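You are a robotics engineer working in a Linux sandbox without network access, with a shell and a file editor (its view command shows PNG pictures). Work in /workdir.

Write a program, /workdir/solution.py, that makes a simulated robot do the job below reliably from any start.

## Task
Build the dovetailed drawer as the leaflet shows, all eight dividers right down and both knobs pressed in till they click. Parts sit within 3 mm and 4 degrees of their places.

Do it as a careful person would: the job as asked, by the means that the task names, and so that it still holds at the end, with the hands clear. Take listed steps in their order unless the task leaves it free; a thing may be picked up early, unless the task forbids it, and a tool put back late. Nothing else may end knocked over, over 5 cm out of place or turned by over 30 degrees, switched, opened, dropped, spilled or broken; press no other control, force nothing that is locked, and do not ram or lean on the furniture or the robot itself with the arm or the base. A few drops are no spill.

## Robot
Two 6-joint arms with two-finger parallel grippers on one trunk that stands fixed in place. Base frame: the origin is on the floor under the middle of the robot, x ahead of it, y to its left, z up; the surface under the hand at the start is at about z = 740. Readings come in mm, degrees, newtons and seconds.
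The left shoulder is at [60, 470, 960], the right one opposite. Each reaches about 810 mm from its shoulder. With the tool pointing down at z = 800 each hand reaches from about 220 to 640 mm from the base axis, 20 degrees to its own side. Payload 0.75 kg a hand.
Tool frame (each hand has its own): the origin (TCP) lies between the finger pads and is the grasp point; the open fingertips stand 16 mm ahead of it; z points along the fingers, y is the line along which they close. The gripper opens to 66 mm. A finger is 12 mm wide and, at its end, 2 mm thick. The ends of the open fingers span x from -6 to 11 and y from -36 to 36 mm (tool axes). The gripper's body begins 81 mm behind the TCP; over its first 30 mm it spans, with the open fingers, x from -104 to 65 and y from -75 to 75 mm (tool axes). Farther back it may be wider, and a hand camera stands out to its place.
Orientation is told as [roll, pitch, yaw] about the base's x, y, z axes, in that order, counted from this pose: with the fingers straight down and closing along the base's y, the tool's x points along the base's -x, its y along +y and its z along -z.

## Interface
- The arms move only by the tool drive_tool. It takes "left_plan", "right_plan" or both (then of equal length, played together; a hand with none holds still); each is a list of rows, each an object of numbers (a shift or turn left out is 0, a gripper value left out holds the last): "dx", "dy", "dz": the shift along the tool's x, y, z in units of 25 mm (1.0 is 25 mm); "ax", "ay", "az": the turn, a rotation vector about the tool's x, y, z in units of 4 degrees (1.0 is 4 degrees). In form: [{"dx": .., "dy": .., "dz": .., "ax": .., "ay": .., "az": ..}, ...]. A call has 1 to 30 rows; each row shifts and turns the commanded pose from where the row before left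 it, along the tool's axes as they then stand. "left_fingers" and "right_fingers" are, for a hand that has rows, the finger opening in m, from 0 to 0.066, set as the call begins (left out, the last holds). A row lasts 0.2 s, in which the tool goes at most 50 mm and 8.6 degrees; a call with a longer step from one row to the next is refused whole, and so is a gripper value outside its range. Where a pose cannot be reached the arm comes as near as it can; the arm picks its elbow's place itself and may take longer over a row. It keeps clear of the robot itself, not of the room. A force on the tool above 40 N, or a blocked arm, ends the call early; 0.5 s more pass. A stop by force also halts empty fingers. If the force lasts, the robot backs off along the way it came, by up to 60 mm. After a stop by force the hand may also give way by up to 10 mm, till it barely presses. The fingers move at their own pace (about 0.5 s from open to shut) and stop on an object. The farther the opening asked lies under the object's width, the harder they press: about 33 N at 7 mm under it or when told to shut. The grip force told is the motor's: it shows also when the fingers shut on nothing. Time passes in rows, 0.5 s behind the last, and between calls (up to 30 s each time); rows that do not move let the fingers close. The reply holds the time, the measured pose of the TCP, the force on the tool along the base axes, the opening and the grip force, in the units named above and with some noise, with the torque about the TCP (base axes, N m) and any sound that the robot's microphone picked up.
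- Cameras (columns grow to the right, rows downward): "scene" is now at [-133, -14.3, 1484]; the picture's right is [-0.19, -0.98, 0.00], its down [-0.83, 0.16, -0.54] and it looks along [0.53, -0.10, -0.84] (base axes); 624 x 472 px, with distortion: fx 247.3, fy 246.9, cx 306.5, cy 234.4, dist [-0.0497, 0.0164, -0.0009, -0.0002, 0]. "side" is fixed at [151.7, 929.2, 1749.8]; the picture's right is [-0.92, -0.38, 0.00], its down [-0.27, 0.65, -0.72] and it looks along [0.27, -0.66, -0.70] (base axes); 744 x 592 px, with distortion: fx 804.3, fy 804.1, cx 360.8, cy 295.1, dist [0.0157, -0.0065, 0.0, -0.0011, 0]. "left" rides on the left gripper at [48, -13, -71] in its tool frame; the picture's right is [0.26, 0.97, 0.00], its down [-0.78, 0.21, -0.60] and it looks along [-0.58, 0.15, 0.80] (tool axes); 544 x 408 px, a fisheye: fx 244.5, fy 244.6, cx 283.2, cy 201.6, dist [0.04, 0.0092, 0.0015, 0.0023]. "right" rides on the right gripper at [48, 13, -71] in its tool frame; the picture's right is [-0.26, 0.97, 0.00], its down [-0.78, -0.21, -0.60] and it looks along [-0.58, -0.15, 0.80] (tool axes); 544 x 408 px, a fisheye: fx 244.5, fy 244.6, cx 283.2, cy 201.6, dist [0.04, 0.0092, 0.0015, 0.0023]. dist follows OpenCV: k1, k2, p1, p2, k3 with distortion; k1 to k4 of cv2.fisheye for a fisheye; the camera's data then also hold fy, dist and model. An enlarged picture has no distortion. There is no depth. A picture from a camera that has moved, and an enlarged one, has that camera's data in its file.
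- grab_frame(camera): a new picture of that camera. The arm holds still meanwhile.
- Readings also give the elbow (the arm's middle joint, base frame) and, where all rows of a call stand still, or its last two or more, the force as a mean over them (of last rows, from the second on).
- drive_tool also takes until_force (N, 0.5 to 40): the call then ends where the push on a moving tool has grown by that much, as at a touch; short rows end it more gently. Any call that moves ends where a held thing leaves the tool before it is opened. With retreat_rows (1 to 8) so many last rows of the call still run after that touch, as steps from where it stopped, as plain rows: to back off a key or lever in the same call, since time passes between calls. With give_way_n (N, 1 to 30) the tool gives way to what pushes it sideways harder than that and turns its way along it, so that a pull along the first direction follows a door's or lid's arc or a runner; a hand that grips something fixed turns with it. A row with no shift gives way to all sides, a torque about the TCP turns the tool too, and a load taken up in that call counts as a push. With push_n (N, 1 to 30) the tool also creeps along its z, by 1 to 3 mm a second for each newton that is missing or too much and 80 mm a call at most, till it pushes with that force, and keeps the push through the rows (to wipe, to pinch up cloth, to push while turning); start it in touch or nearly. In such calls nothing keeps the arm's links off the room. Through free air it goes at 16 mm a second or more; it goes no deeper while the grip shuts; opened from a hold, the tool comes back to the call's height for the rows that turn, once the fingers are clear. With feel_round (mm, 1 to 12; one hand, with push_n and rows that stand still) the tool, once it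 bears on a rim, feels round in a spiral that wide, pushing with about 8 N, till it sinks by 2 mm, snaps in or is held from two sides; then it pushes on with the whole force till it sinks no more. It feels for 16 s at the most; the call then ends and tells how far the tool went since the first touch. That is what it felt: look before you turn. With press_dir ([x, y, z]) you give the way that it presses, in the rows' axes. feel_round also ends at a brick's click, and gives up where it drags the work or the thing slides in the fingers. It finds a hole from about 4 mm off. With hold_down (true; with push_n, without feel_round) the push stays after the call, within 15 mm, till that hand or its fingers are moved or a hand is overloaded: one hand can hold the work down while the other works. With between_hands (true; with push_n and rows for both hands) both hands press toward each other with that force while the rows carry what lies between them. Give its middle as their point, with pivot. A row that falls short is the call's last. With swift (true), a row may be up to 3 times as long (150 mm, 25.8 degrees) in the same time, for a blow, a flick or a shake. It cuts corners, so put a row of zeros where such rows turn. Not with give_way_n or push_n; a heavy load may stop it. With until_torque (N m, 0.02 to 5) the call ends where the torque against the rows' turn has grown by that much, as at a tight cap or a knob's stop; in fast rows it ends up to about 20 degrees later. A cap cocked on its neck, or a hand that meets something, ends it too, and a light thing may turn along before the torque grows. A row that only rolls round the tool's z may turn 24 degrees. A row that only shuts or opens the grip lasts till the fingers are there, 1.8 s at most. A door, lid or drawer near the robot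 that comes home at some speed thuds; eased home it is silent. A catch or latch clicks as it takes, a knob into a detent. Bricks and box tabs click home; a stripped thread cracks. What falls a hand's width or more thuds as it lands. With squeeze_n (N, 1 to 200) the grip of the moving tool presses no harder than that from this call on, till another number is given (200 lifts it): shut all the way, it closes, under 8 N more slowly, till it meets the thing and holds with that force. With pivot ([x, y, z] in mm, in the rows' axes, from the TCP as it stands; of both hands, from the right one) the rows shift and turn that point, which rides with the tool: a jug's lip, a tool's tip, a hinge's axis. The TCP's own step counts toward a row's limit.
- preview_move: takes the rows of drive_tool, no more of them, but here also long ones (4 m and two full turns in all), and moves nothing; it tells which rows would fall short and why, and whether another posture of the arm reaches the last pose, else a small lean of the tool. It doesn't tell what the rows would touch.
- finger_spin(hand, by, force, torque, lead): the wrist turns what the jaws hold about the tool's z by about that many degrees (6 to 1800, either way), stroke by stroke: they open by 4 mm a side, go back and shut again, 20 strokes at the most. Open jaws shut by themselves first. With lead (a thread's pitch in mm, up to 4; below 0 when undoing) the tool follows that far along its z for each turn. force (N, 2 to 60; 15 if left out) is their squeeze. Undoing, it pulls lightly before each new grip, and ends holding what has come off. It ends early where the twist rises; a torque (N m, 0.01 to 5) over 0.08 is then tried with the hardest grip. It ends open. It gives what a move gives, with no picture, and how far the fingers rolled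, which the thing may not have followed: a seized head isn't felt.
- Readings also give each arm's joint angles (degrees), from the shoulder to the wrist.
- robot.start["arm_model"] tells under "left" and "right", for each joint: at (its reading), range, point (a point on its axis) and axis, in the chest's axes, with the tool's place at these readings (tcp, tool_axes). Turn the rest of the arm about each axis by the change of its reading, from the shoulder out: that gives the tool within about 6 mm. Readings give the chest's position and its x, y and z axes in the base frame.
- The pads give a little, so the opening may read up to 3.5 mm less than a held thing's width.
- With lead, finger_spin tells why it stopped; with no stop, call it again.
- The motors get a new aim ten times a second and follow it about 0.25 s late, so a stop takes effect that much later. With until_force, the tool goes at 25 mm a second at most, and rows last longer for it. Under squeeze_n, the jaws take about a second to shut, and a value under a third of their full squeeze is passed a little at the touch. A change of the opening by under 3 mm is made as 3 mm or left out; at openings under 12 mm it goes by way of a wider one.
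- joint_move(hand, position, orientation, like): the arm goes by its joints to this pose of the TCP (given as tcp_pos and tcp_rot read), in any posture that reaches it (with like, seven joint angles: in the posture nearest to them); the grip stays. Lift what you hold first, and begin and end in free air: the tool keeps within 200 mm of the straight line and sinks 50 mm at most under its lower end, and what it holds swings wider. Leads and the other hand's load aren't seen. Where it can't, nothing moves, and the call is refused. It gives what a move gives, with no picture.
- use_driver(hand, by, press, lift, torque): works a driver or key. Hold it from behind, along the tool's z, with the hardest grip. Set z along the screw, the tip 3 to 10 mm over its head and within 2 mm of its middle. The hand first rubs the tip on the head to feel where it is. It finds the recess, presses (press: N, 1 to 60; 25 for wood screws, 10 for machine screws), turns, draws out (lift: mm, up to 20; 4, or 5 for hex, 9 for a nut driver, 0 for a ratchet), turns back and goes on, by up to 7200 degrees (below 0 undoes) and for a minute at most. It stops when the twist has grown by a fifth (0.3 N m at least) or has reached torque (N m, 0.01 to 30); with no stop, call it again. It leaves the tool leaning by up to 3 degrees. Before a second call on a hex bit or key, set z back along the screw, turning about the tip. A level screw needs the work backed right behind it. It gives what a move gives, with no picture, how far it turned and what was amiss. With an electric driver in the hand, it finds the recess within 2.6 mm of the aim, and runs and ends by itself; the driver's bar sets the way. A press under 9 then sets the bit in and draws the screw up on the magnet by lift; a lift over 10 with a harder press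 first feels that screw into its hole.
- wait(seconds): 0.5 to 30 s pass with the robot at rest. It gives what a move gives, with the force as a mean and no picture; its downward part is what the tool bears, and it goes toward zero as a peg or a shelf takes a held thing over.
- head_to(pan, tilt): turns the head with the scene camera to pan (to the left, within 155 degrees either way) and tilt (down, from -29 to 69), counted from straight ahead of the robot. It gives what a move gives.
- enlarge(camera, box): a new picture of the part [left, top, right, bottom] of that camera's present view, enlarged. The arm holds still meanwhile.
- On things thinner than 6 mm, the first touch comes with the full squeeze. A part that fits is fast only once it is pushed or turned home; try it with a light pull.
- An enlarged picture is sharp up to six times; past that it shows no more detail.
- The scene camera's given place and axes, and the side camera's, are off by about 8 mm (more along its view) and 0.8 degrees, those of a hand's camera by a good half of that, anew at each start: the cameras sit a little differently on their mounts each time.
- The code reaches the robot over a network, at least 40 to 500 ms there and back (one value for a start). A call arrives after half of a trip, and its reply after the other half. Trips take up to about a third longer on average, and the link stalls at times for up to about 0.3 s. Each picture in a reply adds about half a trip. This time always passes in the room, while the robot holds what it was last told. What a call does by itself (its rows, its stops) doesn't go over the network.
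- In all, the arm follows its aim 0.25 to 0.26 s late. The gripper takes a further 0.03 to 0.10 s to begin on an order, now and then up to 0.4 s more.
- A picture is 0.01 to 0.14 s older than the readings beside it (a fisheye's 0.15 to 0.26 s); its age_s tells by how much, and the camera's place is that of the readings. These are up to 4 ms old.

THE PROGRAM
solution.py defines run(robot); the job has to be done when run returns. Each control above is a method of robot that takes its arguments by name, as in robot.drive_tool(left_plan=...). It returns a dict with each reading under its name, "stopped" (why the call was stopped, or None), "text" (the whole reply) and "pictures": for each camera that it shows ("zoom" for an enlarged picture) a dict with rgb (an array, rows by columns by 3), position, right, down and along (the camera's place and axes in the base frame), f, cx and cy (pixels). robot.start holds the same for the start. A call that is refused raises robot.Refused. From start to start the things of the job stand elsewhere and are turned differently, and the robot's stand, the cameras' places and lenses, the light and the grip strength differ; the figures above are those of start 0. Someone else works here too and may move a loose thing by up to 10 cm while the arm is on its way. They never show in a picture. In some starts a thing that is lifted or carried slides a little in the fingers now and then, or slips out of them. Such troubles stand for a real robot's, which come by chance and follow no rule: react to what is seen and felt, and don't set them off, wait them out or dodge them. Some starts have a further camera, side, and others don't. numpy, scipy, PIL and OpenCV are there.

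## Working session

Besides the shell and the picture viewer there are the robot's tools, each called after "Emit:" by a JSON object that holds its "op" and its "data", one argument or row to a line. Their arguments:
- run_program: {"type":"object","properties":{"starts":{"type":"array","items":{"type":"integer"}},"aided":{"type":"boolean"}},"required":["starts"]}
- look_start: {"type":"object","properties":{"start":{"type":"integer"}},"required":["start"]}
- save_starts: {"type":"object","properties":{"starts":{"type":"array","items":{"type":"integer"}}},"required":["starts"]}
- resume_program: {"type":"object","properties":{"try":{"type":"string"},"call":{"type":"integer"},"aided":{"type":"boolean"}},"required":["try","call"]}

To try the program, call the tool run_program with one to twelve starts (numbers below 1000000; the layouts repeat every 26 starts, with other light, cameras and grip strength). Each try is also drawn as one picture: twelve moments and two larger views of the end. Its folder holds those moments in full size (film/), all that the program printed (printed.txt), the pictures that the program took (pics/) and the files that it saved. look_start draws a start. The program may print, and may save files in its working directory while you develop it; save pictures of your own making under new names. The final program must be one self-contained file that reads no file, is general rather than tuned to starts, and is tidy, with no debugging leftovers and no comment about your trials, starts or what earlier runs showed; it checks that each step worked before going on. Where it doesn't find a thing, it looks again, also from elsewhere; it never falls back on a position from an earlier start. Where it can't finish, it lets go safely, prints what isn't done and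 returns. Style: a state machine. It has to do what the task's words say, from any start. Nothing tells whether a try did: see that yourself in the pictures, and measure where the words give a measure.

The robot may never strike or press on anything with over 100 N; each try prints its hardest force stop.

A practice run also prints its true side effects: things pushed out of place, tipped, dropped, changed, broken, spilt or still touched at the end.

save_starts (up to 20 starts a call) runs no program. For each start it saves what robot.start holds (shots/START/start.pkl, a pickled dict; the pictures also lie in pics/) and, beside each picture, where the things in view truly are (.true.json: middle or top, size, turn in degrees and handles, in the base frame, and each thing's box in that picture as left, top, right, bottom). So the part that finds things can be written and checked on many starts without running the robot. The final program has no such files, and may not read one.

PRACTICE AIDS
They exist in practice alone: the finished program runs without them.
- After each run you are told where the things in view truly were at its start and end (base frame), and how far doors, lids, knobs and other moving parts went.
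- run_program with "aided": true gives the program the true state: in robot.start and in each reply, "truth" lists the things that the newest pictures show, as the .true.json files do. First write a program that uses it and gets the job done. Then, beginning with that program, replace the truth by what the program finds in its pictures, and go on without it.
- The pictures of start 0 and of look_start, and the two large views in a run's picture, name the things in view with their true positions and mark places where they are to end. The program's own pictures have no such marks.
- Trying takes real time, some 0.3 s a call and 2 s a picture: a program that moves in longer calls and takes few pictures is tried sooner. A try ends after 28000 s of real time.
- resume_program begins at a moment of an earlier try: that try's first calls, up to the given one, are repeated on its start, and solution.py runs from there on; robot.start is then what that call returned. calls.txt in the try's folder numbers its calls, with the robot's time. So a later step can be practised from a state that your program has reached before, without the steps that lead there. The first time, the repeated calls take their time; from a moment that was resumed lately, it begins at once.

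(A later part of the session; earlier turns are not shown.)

Emit:
{"op": "run_program", "data": {
  "starts": [116,117,118,119,120,121,122,123,124,125,126,128]
}}

```text
start 116: the program ran to its end; ended at 1516 s after 794 calls; force stops 0; side effects: none; picture: runs/050_start116/film.png
truly, at the start (base frame, mm): oak drawer bottom middle [533.0, -15.0, 745.0], turned -163.0 degrees; dovetailed side middle [479.0, 145.0, 768.0], turned -74.0 degrees; dovetailed side middle [458.0, -166.0, 768.0], turned 85.0 degrees; ash back board middle [585.0, 432.0, 768.0], turned -177.0 degrees; walnut face board middle [502.0, -424.0, 768.0], turned -170.0 degrees; long divider middle [539.0, 330.0, 767.0], turned -8.0 degrees; long divider middle [534.0, 296.0, 767.0], turned -8.0 degrees; long divider middle [529.0, 261.0, 767.0], turned -8.0 degrees; short divider middle [445.0, -216.0, 767.0], turned 1.0 degrees; short divider middle [446.0, -251.0, 767.0], turned 1.0 degrees; short divider middle [446.0, -286.0, 767.0], turned 1.0 degrees; short divider middle [447.0, -321.0, 767.0], turned 1.0 degrees; short divider middle [448.0, -356.0, 767.0], turned 1.0 degrees; turned knob middle [728.0, -266.0, 760.0], turned -97.0 degrees; turned knob middle [720.0, -326.0, 760.0], turned -97.0 degrees; wide grooved holder middle [446.0, -286.0, 749.0], turned -89.0 degrees
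truly, at the end (base frame, mm): oak drawer bottom middle [380.0, -8.0, 745.0], turned 179.0 degrees; dovetailed side middle [501.0, -10.0, 768.0], turned 179.0 degrees; dovetailed side middle [259.0, -6.0, 768.0], turned -1.0 degrees; ash back board middle [382.0, 76.0, 768.0], turned 179.0 degrees; walnut face board middle [378.0, -92.0, 768.0], turned -1.0 degrees; long divider middle [379.0, -47.0, 770.0], turned -1.0 degrees; long divider middle [381.0, 31.0, 770.0], turned 179.0 degrees; long divider middle [380.0, -8.0, 770.0], turned -1.0 degrees; short divider middle [302.0, -6.0, 770.0], turned 89.0 degrees; short divider middle [341.0, -7.0, 770.0], turned 89.0 degrees; short divider middle [380.0, -8.0, 770.0], turned 89.0 degrees; short divider middle [419.0, -9.0, 770.0], turned 89.0 degrees; short divider middle [459.0, -9.0, 770.0], turned 89.0 degrees; turned knob middle [319.0, -108.0, 768.0], turned -1.0 degrees; turned knob middle [437.0, -110.0, 768.0], turned -1.0 degrees; wide grooved holder middle [446.0, -286.0, 749.0], turned -89.0 degrees
END real 2113 left 0 [('the far side', 1), ('the near side', 1), ('short divider 5', 1), ('short divider 3', 1), ('long divider 3', 1), ('the back', 2)]

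start 117: the program ran to its end; ended at 537 s after 218 calls; force stops 0; side effects: none; picture: runs/050_start117/film.png
truly, at the start (base frame, mm): oak drawer bottom middle [507.0, -2.0, 745.0], turned 141.0 degrees; dovetailed side middle [526.0, 193.0, 768.0], turned -79.0 degrees; dovetailed side middle [529.0, -166.0, 768.0], turned 87.0 degrees; ash back board middle [640.0, 475.0, 768.0], turned 6.0 degrees; walnut face board middle [551.0, -457.0, 768.0], turned -174.0 degrees; long divider middle [512.0, 353.0, 767.0], turned -24.0 degrees; long divider middle [498.0, 321.0, 767.0], turned -24.0 degrees; long divider middle [484.0, 289.0, 767.0], turned -24.0 degrees; short divider middle [519.0, -218.0, 767.0], turned 4.0 degrees; short divider middle [521.0, -253.0, 767.0], turned 4.0 degrees; short divider middle [524.0, -288.0, 767.0], turned 4.0 degrees; short divider middle [526.0, -323.0, 767.0], turned 4.0 degrees; short divider middle [529.0, -358.0, 767.0], turned 4.0 degrees; turned knob middle [669.0, -302.0, 760.0], turned -85.0 degrees; turned knob middle [674.0, -362.0, 760.0], turned -85.0 degrees; narrow grooved holder middle [498.0, 321.0, 749.0], turned -114.0 degrees
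truly, at the end (base frame, mm): oak drawer bottom middle [392.0, 10.0, 745.0], turned 174.0 degrees; dovetailed side middle [513.0, -2.0, 768.0], turned 174.0 degrees; dovetailed side middle [500.0, -141.0, 746.0], turned -85.0 degrees; ash back board middle [640.0, 475.0, 768.0], turned 6.0 degrees; walnut face board middle [551.0, -457.0, 768.0], turned -174.0 degrees; long divider middle [512.0, 353.0, 767.0], turned -24.0 degrees; long divider middle [498.0, 321.0, 767.0], turned -24.0 degrees; long divider middle [484.0, 289.0, 767.0], turned -24.0 degrees; short divider middle [524.0, -207.0, 767.0], turned 4.0 degrees; short divider middle [526.0, -246.0, 767.0], turned 4.0 degrees; short divider middle [528.0, -279.0, 767.0], turned 4.0 degrees; short divider middle [530.0, -314.0, 767.0], turned 4.0 degrees; short divider middle [533.0, -349.0, 767.0], turned 4.0 degrees; turned knob middle [669.0, -302.0, 760.0], turned -85.0 degrees; turned knob middle [674.0, -362.0, 760.0], turned -85.0 degrees; wide grooved holder middle [528.0, -279.0, 749.0], turned -86.0 degrees
END real 745 left 13 [('the far side', 1), ('the near side', 10)]

start 118: the program ran to its end; ended at 1984 s after 839 calls; force stops 0; side effects: none; picture: runs/050_start118/film.png
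truly, at the start (base frame, mm): oak drawer bottom middle [486.0, 34.0, 745.0], turned 24.0 degrees; dovetailed side middle [499.0, 215.0, 768.0], turned -83.0 degrees; dovetailed side middle [533.0, -123.0, 768.0], turned 99.0 degrees; ash back board middle [428.0, 391.0, 768.0], turned 4.0 degrees; walnut face board middle [651.0, -416.0, 768.0], turned 178.0 degrees; long divider middle [594.0, 338.0, 767.0], turned 2.0 degrees; long divider middle [595.0, 303.0, 767.0], turned 2.0 degrees; long divider middle [597.0, 268.0, 767.0], turned 2.0 degrees; short divider middle [512.0, -218.0, 767.0], turned 5.0 degrees; short divider middle [515.0, -253.0, 767.0], turned 5.0 degrees; short divider middle [518.0, -288.0, 767.0], turned 5.0 degrees; short divider middle [521.0, -323.0, 767.0], turned 5.0 degrees; short divider middle [523.0, -358.0, 767.0], turned 5.0 degrees; turned knob middle [736.0, -286.0, 760.0], turned -88.0 degrees; turned knob middle [738.0, -346.0, 760.0], turned -88.0 degrees; wide grooved holder middle [518.0, -288.0, 749.0], turned -85.0 degrees
truly, at the end (base frame, mm): oak drawer bottom middle [380.0, 38.0, 745.0], turned 9.0 degrees; dovetailed side middle [500.0, 57.0, 768.0], turned -171.0 degrees; dovetailed side middle [260.0, 20.0, 768.0], turned 9.0 degrees; ash back board middle [367.0, 121.0, 768.0], turned -171.0 degrees; walnut face board middle [394.0, -45.0, 768.0], turned 9.0 degrees; long divider middle [386.0, 0.0, 770.0], turned 9.0 degrees; long divider middle [380.0, 39.0, 770.0], turned -171.0 degrees; long divider middle [374.0, 77.0, 770.0], turned -171.0 degrees; short divider middle [458.0, 51.0, 770.0], turned 99.0 degrees; short divider middle [302.0, 26.0, 770.0], turned 99.0 degrees; short divider middle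 [341.0, 33.0, 770.0], turned 99.0 degrees; short divider middle [380.0, 38.0, 770.0], turned 99.0 degrees; short divider middle [419.0, 45.0, 770.0], turned 99.0 degrees; turned knob middle [338.0, -70.0, 768.0], turned 9.0 degrees; turned knob middle [455.0, -52.0, 768.0], turned 9.0 degrees; wide grooved holder middle [518.0, -287.0, 749.0], turned -85.0 degrees
END real 2520 left 0 [('short divider 1', 1), ('long divider 2', 1), ('knob 2', 1), ('knob 1', 1), ('the back', 1), ('the face', 2)]

start 119: the program ran to its end; ended at 1411 s after 748 calls; force stops 0; side effects: none; picture: runs/050_start119/film.png
truly, at the start (base frame, mm): oak drawer bottom middle [494.0, 62.0, 745.0], turned 18.0 degrees; dovetailed side middle [455.0, 226.0, 768.0], turned -109.0 degrees; dovetailed side middle [532.0, -94.0, 768.0], turned 102.0 degrees; ash back board middle [432.0, 498.0, 768.0], turned -170.0 degrees; walnut face board middle [584.0, -402.0, 768.0], turned -162.0 degrees; long divider middle [501.0, 384.0, 767.0], turned -12.0 degrees; long divider middle [494.0, 350.0, 767.0], turned -12.0 degrees; long divider middle [487.0, 316.0, 767.0], turned -12.0 degrees; short divider middle [477.0, -162.0, 767.0], turned -3.0 degrees; short divider middle [475.0, -197.0, 767.0], turned -3.0 degrees; short divider middle [473.0, -232.0, 767.0], turned -3.0 degrees; short divider middle [471.0, -267.0, 767.0], turned -3.0 degrees; short divider middle [470.0, -302.0, 767.0], turned -3.0 degrees; turned knob middle [685.0, -212.0, 760.0], turned -69.0 degrees; turned knob middle [707.0, -268.0, 760.0], turned -69.0 degrees; wide grooved holder middle [473.0, -232.0, 749.0], turned -93.0 degrees
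truly, at the end (base frame, mm): oak drawer bottom middle [396.0, 33.0, 745.0], turned 2.0 degrees; dovetailed side middle [517.0, 37.0, 768.0], turned -178.0 degrees; dovetailed side middle [275.0, 29.0, 768.0], turned 2.0 degrees; ash back board middle [393.0, 117.0, 768.0], turned -178.0 degrees; walnut face board middle [399.0, -51.0, 768.0], turned 2.0 degrees; long divider middle [398.0, -6.0, 770.0], turned -178.0 degrees; long divider middle [395.0, 72.0, 770.0], turned -178.0 degrees; long divider middle [396.0, 33.0, 770.0], turned -178.0 degrees; short divider middle [318.0, 31.0, 770.0], turned 92.0 degrees; short divider middle [357.0, 31.0, 770.0], turned -88.0 degrees; short divider middle [396.0, 33.0, 770.0], turned 92.0 degrees; short divider middle [475.0, 35.0, 770.0], turned 92.0 degrees; short divider middle [436.0, 34.0, 770.0], turned 92.0 degrees; turned knob middle [459.0, -66.0, 768.0], turned 2.0 degrees; turned knob middle [341.0, -70.0, 768.0], turned 2.0 degrees; narrow grooved holder middle [494.0, 350.0, 749.0], turned -102.0 degrees
END real 1983 left 0 [('short divider 1', 1), ('long divider 2', 1), ('the face', 2)]

start 120: the program ran to its end; ended at 719 s after 303 calls; force stops 0; side effects: none; picture: runs/050_start120/film.png
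truly, at the start (base frame, mm): oak drawer bottom middle [492.0, 3.0, 745.0], turned -11.0 degrees; dovetailed side middle [524.0, 152.0, 768.0], turned -90.0 degrees; dovetailed side middle [439.0, -162.0, 768.0], turned 87.0 degrees; ash back board middle [653.0, 431.0, 768.0], turned -177.0 degrees; walnut face board middle [615.0, -424.0, 768.0], turned -173.0 degrees; long divider middle [648.0, 350.0, 767.0], turned 0.0 degrees; long divider middle [648.0, 315.0, 767.0], turned 0.0 degrees; long divider middle [648.0, 280.0, 767.0], turned 0.0 degrees; short divider middle [546.0, -213.0, 767.0], turned 0.0 degrees; short divider middle [546.0, -248.0, 767.0], turned 0.0 degrees; short divider middle [546.0, -283.0, 767.0], turned 0.0 degrees; short divider middle [546.0, -318.0, 767.0], turned 0.0 degrees; short divider middle [547.0, -353.0, 767.0], turned 0.0 degrees; turned knob middle [715.0, -278.0, 760.0], turned -90.0 degrees; turned knob middle [715.0, -338.0, 760.0], turned -90.0 degrees; wide grooved holder middle [546.0, -283.0, 749.0], turned -90.0 degrees
truly, at the end (base frame, mm): oak drawer bottom middle [381.0, 19.0, 745.0], turned 2.0 degrees; dovetailed side middle [502.0, 23.0, 768.0], turned -178.0 degrees; dovetailed side middle [260.0, 14.0, 768.0], turned 2.0 degrees; ash back board middle [378.0, 102.0, 768.0], turned -178.0 degrees; walnut face board middle [384.0, -66.0, 768.0], turned 2.0 degrees; long divider middle [648.0, 350.0, 767.0], turned 0.0 degrees; long divider middle [648.0, 315.0, 767.0], turned 0.0 degrees; long divider middle [648.0, 280.0, 767.0], turned 0.0 degrees; short divider middle [546.0, -213.0, 767.0], turned 0.0 degrees; short divider middle [546.0, -248.0, 767.0], turned 0.0 degrees; short divider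 middle [546.0, -283.0, 767.0], turned 0.0 degrees; short divider middle [546.0, -318.0, 767.0], turned 0.0 degrees; short divider middle [547.0, -353.0, 767.0], turned 0.0 degrees; turned knob middle [715.0, -278.0, 760.0], turned -90.0 degrees; turned knob middle [891.0, -169.0, 755.0], turned -153.0 degrees; knob cradle middle [714.0, -308.0, 746.0], turned -90.0 degrees
END real 1061 left 10 [('the near side', 2), ('the back', 1), ('the face', 1), ('knob 1', 9)]

start 121: the program ran to its end; ended at 836 s after 366 calls; force stops 0; side effects: none; picture: runs/050_start121/film.png
truly, at the start (base frame, mm): oak drawer bottom middle [452.0, -3.0, 745.0], turned -82.0 degrees; dovetailed side middle [539.0, 157.0, 768.0], turned -87.0 degrees; dovetailed side middle [539.0, -196.0, 768.0], turned 95.0 degrees; ash back board middle [551.0, 419.0, 768.0], turned 152.0 degrees; walnut face board middle [418.0, -494.0, 768.0], turned -172.0 degrees; long divider middle [509.0, 280.0, 767.0], turned 5.0 degrees; long divider middle [512.0, 245.0, 767.0], turned 5.0 degrees; long divider middle [515.0, 210.0, 767.0], turned 5.0 degrees; short divider middle [470.0, -267.0, 767.0], turned -5.0 degrees; short divider middle [467.0, -302.0, 767.0], turned -5.0 degrees; short divider middle [463.0, -337.0, 767.0], turned -5.0 degrees; short divider middle [460.0, -372.0, 767.0], turned -5.0 degrees; short divider middle [457.0, -407.0, 767.0], turned -5.0 degrees; turned knob middle [662.0, -286.0, 760.0], turned -73.0 degrees; turned knob middle [680.0, -343.0, 760.0], turned -73.0 degrees; narrow grooved holder middle [512.0, 245.0, 749.0], turned -85.0 degrees
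truly, at the end (base frame, mm): oak drawer bottom middle [364.0, 21.0, 745.0], turned 1.0 degrees; dovetailed side middle [486.0, 23.0, 768.0], turned -179.0 degrees; dovetailed side middle [243.0, 19.0, 768.0], turned 1.0 degrees; ash back board middle [362.0, 104.0, 768.0], turned -179.0 degrees; walnut face board middle [367.0, -63.0, 768.0], turned 1.0 degrees; long divider middle [509.0, 280.0, 767.0], turned 5.0 degrees; long divider middle [512.0, 245.0, 767.0], turned 5.0 degrees; long divider middle [515.0, 210.0, 767.0], turned 5.0 degrees; short divider middle [470.0, -267.0, 767.0], turned -5.0 degrees; short divider middle [467.0, -302.0, 767.0], turned -5.0 degrees; short divider middle [463.0, -337.0, 767.0], turned -5.0 degrees; short divider middle [460.0, -372.0, 767.0], turned -5.0 degrees; short divider middle [457.0, -407.0, 767.0], turned -5.0 degrees; turned knob middle [854.0, -166.0, 753.0], turned -56.0 degrees; turned knob middle [680.0, -343.0, 760.0], turned -72.0 degrees; knob cradle middle [670.0, -315.0, 746.0], turned -72.0 degrees
END real 1212 left 10 [('the near side', 1), ('the back', 1), ('the face', 1), ('knob 1', 9)]

start 122: the program ran to its end; ended at 958 s after 390 calls; force stops 0; side effects: none; picture: runs/050_start122/film.png
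truly, at the start (base frame, mm): oak drawer bottom middle [523.0, 8.0, 745.0], turned -131.0 degrees; dovetailed side middle [600.0, 210.0, 768.0], turned -90.0 degrees; dovetailed side middle [554.0, -166.0, 768.0], turned 91.0 degrees; ash back board middle [568.0, 518.0, 768.0], turned -154.0 degrees; walnut face board middle [560.0, -438.0, 768.0], turned 178.0 degrees; long divider middle [625.0, 369.0, 767.0], turned 16.0 degrees; long divider middle [635.0, 336.0, 767.0], turned 16.0 degrees; long divider middle [645.0, 302.0, 767.0], turned 16.0 degrees; short divider middle [469.0, -214.0, 767.0], turned 7.0 degrees; short divider middle [473.0, -249.0, 767.0], turned 7.0 degrees; short divider middle [478.0, -284.0, 767.0], turned 7.0 degrees; short divider middle [482.0, -319.0, 767.0], turned 7.0 degrees; short divider middle [487.0, -353.0, 767.0], turned 7.0 degrees; turned knob middle [696.0, -305.0, 760.0], turned -116.0 degrees; turned knob middle [670.0, -359.0, 760.0], turned -116.0 degrees; wide grooved holder middle [478.0, -284.0, 749.0], turned -83.0 degrees
truly, at the end (base frame, mm): oak drawer bottom middle [374.0, 21.0, 745.0], turned -175.0 degrees; dovetailed side middle [496.0, 31.0, 768.0], turned -175.0 degrees; dovetailed side middle [254.0, 11.0, 768.0], turned 5.0 degrees; ash back board middle [368.0, 104.0, 768.0], turned -175.0 degrees; walnut face board middle [381.0, -64.0, 768.0], turned 4.0 degrees; long divider middle [625.0, 369.0, 767.0], turned 16.0 degrees; long divider middle [635.0, 336.0, 767.0], turned 16.0 degrees; long divider middle [645.0, 302.0, 767.0], turned 16.0 degrees; short divider middle [469.0, -214.0, 767.0], turned 7.0 degrees; short divider middle [473.0, -249.0, 767.0], turned 7.0 degrees; short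 divider middle [478.0, -284.0, 767.0], turned 7.0 degrees; short divider middle [482.0, -319.0, 767.0], turned 7.0 degrees; short divider middle [487.0, -353.0, 767.0], turned 7.0 degrees; turned knob middle [442.0, -76.0, 768.0], turned 4.0 degrees; turned knob middle [838.0, -244.0, 754.0], turned 154.0 degrees; knob cradle middle [682.0, -332.0, 746.0], turned -117.0 degrees
END real 1362 left 9 [('the far side', 1), ('the face', 1), ('knob 1', 4), ('knob 2', 9)]

start 123: the program ran to its end; ended at 1665 s after 813 calls; force stops 0; side effects: none; picture: runs/050_start123/film.png
truly, at the start (base frame, mm): oak drawer bottom middle [528.0, 86.0, 745.0], turned 32.0 degrees; dovetailed side middle [561.0, 253.0, 768.0], turned -92.0 degrees; dovetailed side middle [618.0, -152.0, 768.0], turned 89.0 degrees; ash back board middle [722.0, 470.0, 768.0], turned 175.0 degrees; walnut face board middle [548.0, -367.0, 768.0], turned 178.0 degrees; long divider middle [491.0, 366.0, 767.0], turned 1.0 degrees; long divider middle [491.0, 331.0, 767.0], turned 1.0 degrees; long divider middle [492.0, 296.0, 767.0], turned 1.0 degrees; short divider middle [382.0, -106.0, 767.0], turned 6.0 degrees; short divider middle [386.0, -141.0, 767.0], turned 6.0 degrees; short divider middle [390.0, -176.0, 767.0], turned 6.0 degrees; short divider middle [394.0, -210.0, 767.0], turned 6.0 degrees; short divider middle [398.0, -245.0, 767.0], turned 6.0 degrees; turned knob middle [555.0, -244.0, 760.0], turned -90.0 degrees; turned knob middle [555.0, -304.0, 760.0], turned -90.0 degrees; wide grooved holder middle [390.0, -176.0, 749.0], turned -84.0 degrees
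truly, at the end (base frame, mm): oak drawer bottom middle [383.0, 84.0, 745.0], turned 11.0 degrees; dovetailed side middle [503.0, 106.0, 768.0], turned -169.0 degrees; dovetailed side middle [264.0, 62.0, 768.0], turned 11.0 degrees; ash back board middle [368.0, 167.0, 768.0], turned -169.0 degrees; walnut face board middle [400.0, 1.0, 768.0], turned 11.0 degrees; long divider middle [377.0, 122.0, 770.0], turned -169.0 degrees; long divider middle [384.0, 84.0, 770.0], turned -169.0 degrees; long divider middle [391.0, 45.0, 770.0], turned 11.0 degrees; short divider middle [306.0, 69.0, 770.0], turned 101.0 degrees; short divider middle [345.0, 77.0, 770.0], turned 101.0 degrees; short divider middle [384.0, 84.0, 770.0], turned 101.0 degrees; short divider middle [461.0, 98.0, 770.0], turned 101.0 degrees; short divider middle [422.0, 91.0, 770.0], turned 101.0 degrees; turned knob middle [345.0, -26.0, 768.0], turned 11.0 degrees; turned knob middle [461.0, -4.0, 768.0], turned 11.0 degrees; narrow grooved holder middle [491.0, 331.0, 749.0], turned -89.0 degrees
END real 2209 left 0 [('the far side', 1), ('short divider 1', 3), ('the back', 2)]

start 124: the program ran to its end; ended at 1695 s after 905 calls; force stops 0; side effects: none; picture: runs/050_start124/film.png
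truly, at the start (base frame, mm): oak drawer bottom middle [432.0, -37.0, 745.0], turned 36.0 degrees; dovetailed side middle [540.0, 143.0, 768.0], turned -94.0 degrees; dovetailed side middle [580.0, -210.0, 768.0], turned 79.0 degrees; ash back board middle [511.0, 376.0, 768.0], turned -14.0 degrees; walnut face board middle [545.0, -500.0, 768.0], turned -176.0 degrees; long divider middle [511.0, 282.0, 767.0], turned -12.0 degrees; long divider middle [504.0, 247.0, 767.0], turned -12.0 degrees; long divider middle [497.0, 213.0, 767.0], turned -12.0 degrees; short divider middle [408.0, -277.0, 767.0], turned 4.0 degrees; short divider middle [411.0, -312.0, 767.0], turned 4.0 degrees; short divider middle [413.0, -346.0, 767.0], turned 4.0 degrees; short divider middle [415.0, -381.0, 767.0], turned 4.0 degrees; short divider middle [417.0, -416.0, 767.0], turned 4.0 degrees; turned knob middle [716.0, -304.0, 760.0], turned -70.0 degrees; turned knob middle [736.0, -361.0, 760.0], turned -70.0 degrees; narrow grooved holder middle [504.0, 247.0, 749.0], turned -102.0 degrees
truly, at the end (base frame, mm): oak drawer bottom middle [385.0, 5.0, 745.0], turned 3.0 degrees; dovetailed side middle [264.0, -1.0, 768.0], turned 3.0 degrees; dovetailed side middle [507.0, 11.0, 768.0], turned -177.0 degrees; ash back board middle [382.0, 88.0, 768.0], turned -177.0 degrees; walnut face board middle [390.0, -81.0, 768.0], turned 3.0 degrees; long divider middle [385.0, 5.0, 770.0], turned -177.0 degrees; long divider middle [384.0, 44.0, 770.0], turned -177.0 degrees; long divider middle [387.0, -34.0, 770.0], turned 3.0 degrees; short divider middle [425.0, 7.0, 770.0], turned 93.0 degrees; short divider middle [464.0, 9.0, 770.0], turned 93.0 degrees; short divider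 middle [386.0, 5.0, 770.0], turned 93.0 degrees; short divider middle [346.0, 3.0, 770.0], turned 93.0 degrees; short divider middle [307.0, 1.0, 770.0], turned 93.0 degrees; turned knob middle [449.0, -94.0, 768.0], turned 3.0 degrees; turned knob middle [324.0, -110.0, 759.0], turned 3.0 degrees; wide grooved holder middle [412.0, -348.0, 749.0], turned -86.0 degrees
END real 2374 left 4 [('the near side', 1), ('long divider 2', 1), ('long divider 1', 1), ('knob 2', 9), ('the back', 1)]

start 125: the program ran to its end; ended at 1867 s after 930 calls; force stops 0; side effects: none; picture: runs/050_start125/film.png
truly, at the start (base frame, mm): oak drawer bottom middle [600.0, 69.0, 745.0], turned -59.0 degrees; dovetailed side middle [569.0, 248.0, 768.0], turned -93.0 degrees; dovetailed side middle [575.0, -112.0, 768.0], turned 89.0 degrees; ash back board middle [468.0, 484.0, 768.0], turned -9.0 degrees; walnut face board middle [458.0, -342.0, 768.0], turned 180.0 degrees; long divider middle [590.0, 377.0, 767.0], turned -3.0 degrees; long divider middle [588.0, 342.0, 767.0], turned -3.0 degrees; long divider middle [586.0, 307.0, 767.0], turned -3.0 degrees; short divider middle [516.0, -154.0, 767.0], turned -1.0 degrees; short divider middle [515.0, -189.0, 767.0], turned -1.0 degrees; short divider middle [515.0, -224.0, 767.0], turned -1.0 degrees; short divider middle [514.0, -259.0, 767.0], turned -1.0 degrees; short divider middle [514.0, -294.0, 767.0], turned -1.0 degrees; turned knob middle [728.0, -217.0, 760.0], turned -90.0 degrees; turned knob middle [728.0, -277.0, 760.0], turned -90.0 degrees; narrow grooved holder middle [588.0, 342.0, 749.0], turned -93.0 degrees
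truly, at the end (base frame, mm): oak drawer bottom middle [375.0, 40.0, 745.0], turned -5.0 degrees; dovetailed side middle [254.0, 51.0, 768.0], turned -5.0 degrees; dovetailed side middle [495.0, 29.0, 768.0], turned 175.0 degrees; ash back board middle [382.0, 125.0, 768.0], turned 175.0 degrees; walnut face board middle [367.0, -44.0, 768.0], turned -5.0 degrees; long divider middle [371.0, 1.0, 770.0], turned 175.0 degrees; long divider middle [374.0, 39.0, 770.0], turned 175.0 degrees; long divider middle [378.0, 78.0, 770.0], turned 175.0 degrees; short divider middle [453.0, 32.0, 770.0], turned 85.0 degrees; short divider middle [414.0, 36.0, 770.0], turned 85.0 degrees; short divider middle [375.0, 39.0, 770.0], turned 85.0 degrees; short divider middle [296.0, 47.0, 770.0], turned 85.0 degrees; short divider middle [335.0, 43.0, 770.0], turned -95.0 degrees; turned knob middle [307.0, -56.0, 768.0], turned -5.0 degrees; turned knob middle [424.0, -66.0, 768.0], turned -5.0 degrees; narrow grooved holder middle [588.0, 342.0, 749.0], turned -93.0 degrees
END real 2469 left 0 [('the far side', 2), ('short divider 5', 1), ('short divider 2', 1), ('short divider 1', 1), ('long divider 3', 1), ('long divider 1', 1), ('the back', 1)]

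start 126: the program ran to its end; ended at 1833 s after 816 calls; force stops 0; side effects: none; picture: runs/050_start126/film.png
truly, at the start (base frame, mm): oak drawer bottom middle [472.0, -31.0, 745.0], turned 9.0 degrees; dovetailed side middle [502.0, 129.0, 768.0], turned -86.0 degrees; dovetailed side middle [483.0, -197.0, 768.0], turned 92.0 degrees; ash back board middle [586.0, 436.0, 768.0], turned 27.0 degrees; walnut face board middle [615.0, -484.0, 768.0], turned 176.0 degrees; long divider middle [510.0, 296.0, 767.0], turned 12.0 degrees; long divider middle [518.0, 261.0, 767.0], turned 12.0 degrees; long divider middle [525.0, 227.0, 767.0], turned 12.0 degrees; short divider middle [526.0, -275.0, 767.0], turned -5.0 degrees; short divider middle [523.0, -309.0, 767.0], turned -5.0 degrees; short divider middle [520.0, -344.0, 767.0], turned -5.0 degrees; short divider middle [516.0, -379.0, 767.0], turned -5.0 degrees; short divider middle [513.0, -414.0, 767.0], turned -5.0 degrees; turned knob middle [692.0, -319.0, 760.0], turned -107.0 degrees; turned knob middle [675.0, -377.0, 760.0], turned -107.0 degrees; narrow grooved holder middle [518.0, 261.0, 749.0], turned -78.0 degrees
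truly, at the end (base frame, mm): oak drawer bottom middle [391.0, 12.0, 745.0], turned 0.0 degrees; dovetailed side middle [513.0, 13.0, 768.0], turned -179.0 degrees; dovetailed side middle [270.0, 11.0, 768.0], turned 1.0 degrees; ash back board middle [391.0, 97.0, 768.0], turned -180.0 degrees; walnut face board middle [393.0, -73.0, 768.0], turned 0.0 degrees; long divider middle [391.0, 51.0, 770.0], turned 0.0 degrees; long divider middle [391.0, 12.0, 770.0], turned 0.0 degrees; long divider middle [392.0, -27.0, 770.0], turned 0.0 degrees; short divider middle [470.0, 12.0, 770.0], turned 91.0 degrees; short divider middle [431.0, 12.0, 770.0], turned 91.0 degrees; short divider middle [391.0, 11.0, 770.0], turned 91.0 degrees; short divider middle [352.0, 11.0, 770.0], turned 91.0 degrees; short divider middle [313.0, 11.0, 770.0], turned 91.0 degrees; turned knob middle [452.0, -89.0, 768.0], turned 0.0 degrees; turned knob middle [334.0, -89.0, 768.0], turned -179.0 degrees; wide grooved holder middle [520.0, -344.0, 749.0], turned -95.0 degrees
END real 2466 left 0 [('the far side', 1), ('the near side', 3), ('knob 2', 1), ('knob 1', 2)]

start 128: the program ran to its end; ended at 1573 s after 783 calls; force stops 0; side effects: none; picture: runs/050_start128/film.png
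truly, at the start (base frame, mm): oak drawer bottom middle [520.0, 141.0, 745.0], turned 42.0 degrees; dovetailed side middle [512.0, 313.0, 768.0], turned -88.0 degrees; dovetailed side middle [413.0, -54.0, 768.0], turned 81.0 degrees; ash back board middle [531.0, 576.0, 768.0], turned 178.0 degrees; walnut face board middle [645.0, -313.0, 768.0], turned 170.0 degrees; long divider middle [571.0, 455.0, 767.0], turned -20.0 degrees; long divider middle [558.0, 422.0, 767.0], turned -20.0 degrees; long divider middle [546.0, 389.0, 767.0], turned -20.0 degrees; short divider middle [414.0, -127.0, 767.0], turned -3.0 degrees; short divider middle [413.0, -162.0, 767.0], turned -3.0 degrees; short divider middle [411.0, -197.0, 767.0], turned -3.0 degrees; short divider middle [410.0, -232.0, 767.0], turned -3.0 degrees; short divider middle [408.0, -267.0, 767.0], turned -3.0 degrees; turned knob middle [642.0, -48.0, 760.0], turned -94.0 degrees; turned knob middle [638.0, -108.0, 760.0], turned -94.0 degrees; narrow grooved holder middle [558.0, 422.0, 749.0], turned -110.0 degrees
truly, at the end (base frame, mm): oak drawer bottom middle [380.0, 77.0, 745.0], turned 5.0 degrees; dovetailed side middle [501.0, 88.0, 768.0], turned -175.0 degrees; dovetailed side middle [260.0, 66.0, 768.0], turned 5.0 degrees; ash back board middle [373.0, 160.0, 768.0], turned -175.0 degrees; walnut face board middle [389.0, -7.0, 768.0], turned 5.0 degrees; long divider middle [384.0, 38.0, 770.0], turned -175.0 degrees; long divider middle [380.0, 76.0, 770.0], turned -175.0 degrees; long divider middle [376.0, 115.0, 770.0], turned -175.0 degrees; short divider middle [302.0, 69.0, 770.0], turned -84.0 degrees; short divider middle [341.0, 73.0, 770.0], turned -84.0 degrees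; short divider middle [380.0, 77.0, 770.0], turned -84.0 degrees; short divider middle [420.0, 80.0, 770.0], turned -84.0 degrees; short divider middle [459.0, 84.0, 770.0], turned 96.0 degrees; turned knob middle [332.0, -29.0, 768.0], turned 5.0 degrees; turned knob middle [449.0, -18.0, 768.0], turned 5.0 degrees; narrow grooved holder middle [558.0, 422.0, 749.0], turned -110.0 degrees
END real 2239 left 0 [('the far side', 1), ('the near side', 1), ('short divider 4', 1), ('short divider 3', 1), ('knob 1', 1), ('the face', 1)]
```

```bash
cd /workdir; ls dev; wc -l dev/[a-y]_*.py; cat /tmp/x.py
```

```text
a_head.py
b_shapes.py
c_vision.py
d_arm.py
e_find.py
f_bench.py
g_drag.py
h_grasp.py
i_build.py
mk.sh
mont.py
off.py
old
pr.sh
rs.sh
sum.sh
z_dev.py
z_exp.py
    87 dev/a_head.py
   211 dev/b_shapes.py
   336 dev/c_vision.py
   335 dev/d_arm.py
   249 dev/e_find.py
   285 dev/f_bench.py
    85 dev/g_drag.py
   129 dev/h_grasp.py
   708 dev/i_build.py
  2425 total
STOP=lambda b,s: b.rig.robot.n>2000 or sum(j.troubles for j in b.done+b.jobs)>26 or max(j.troubles for j in b.done+b.jobs)>8
DROPS=lambda b: np.random.default_rng(int(abs(b.arm.pose[1,3])*1000)).random()<(0.3 if len(b.done)<6 else 0.1)
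MOVES=lambda b: np.random.default_rng(int(abs(b.arm.pose[0,3])*1000)).random()<0.2
```

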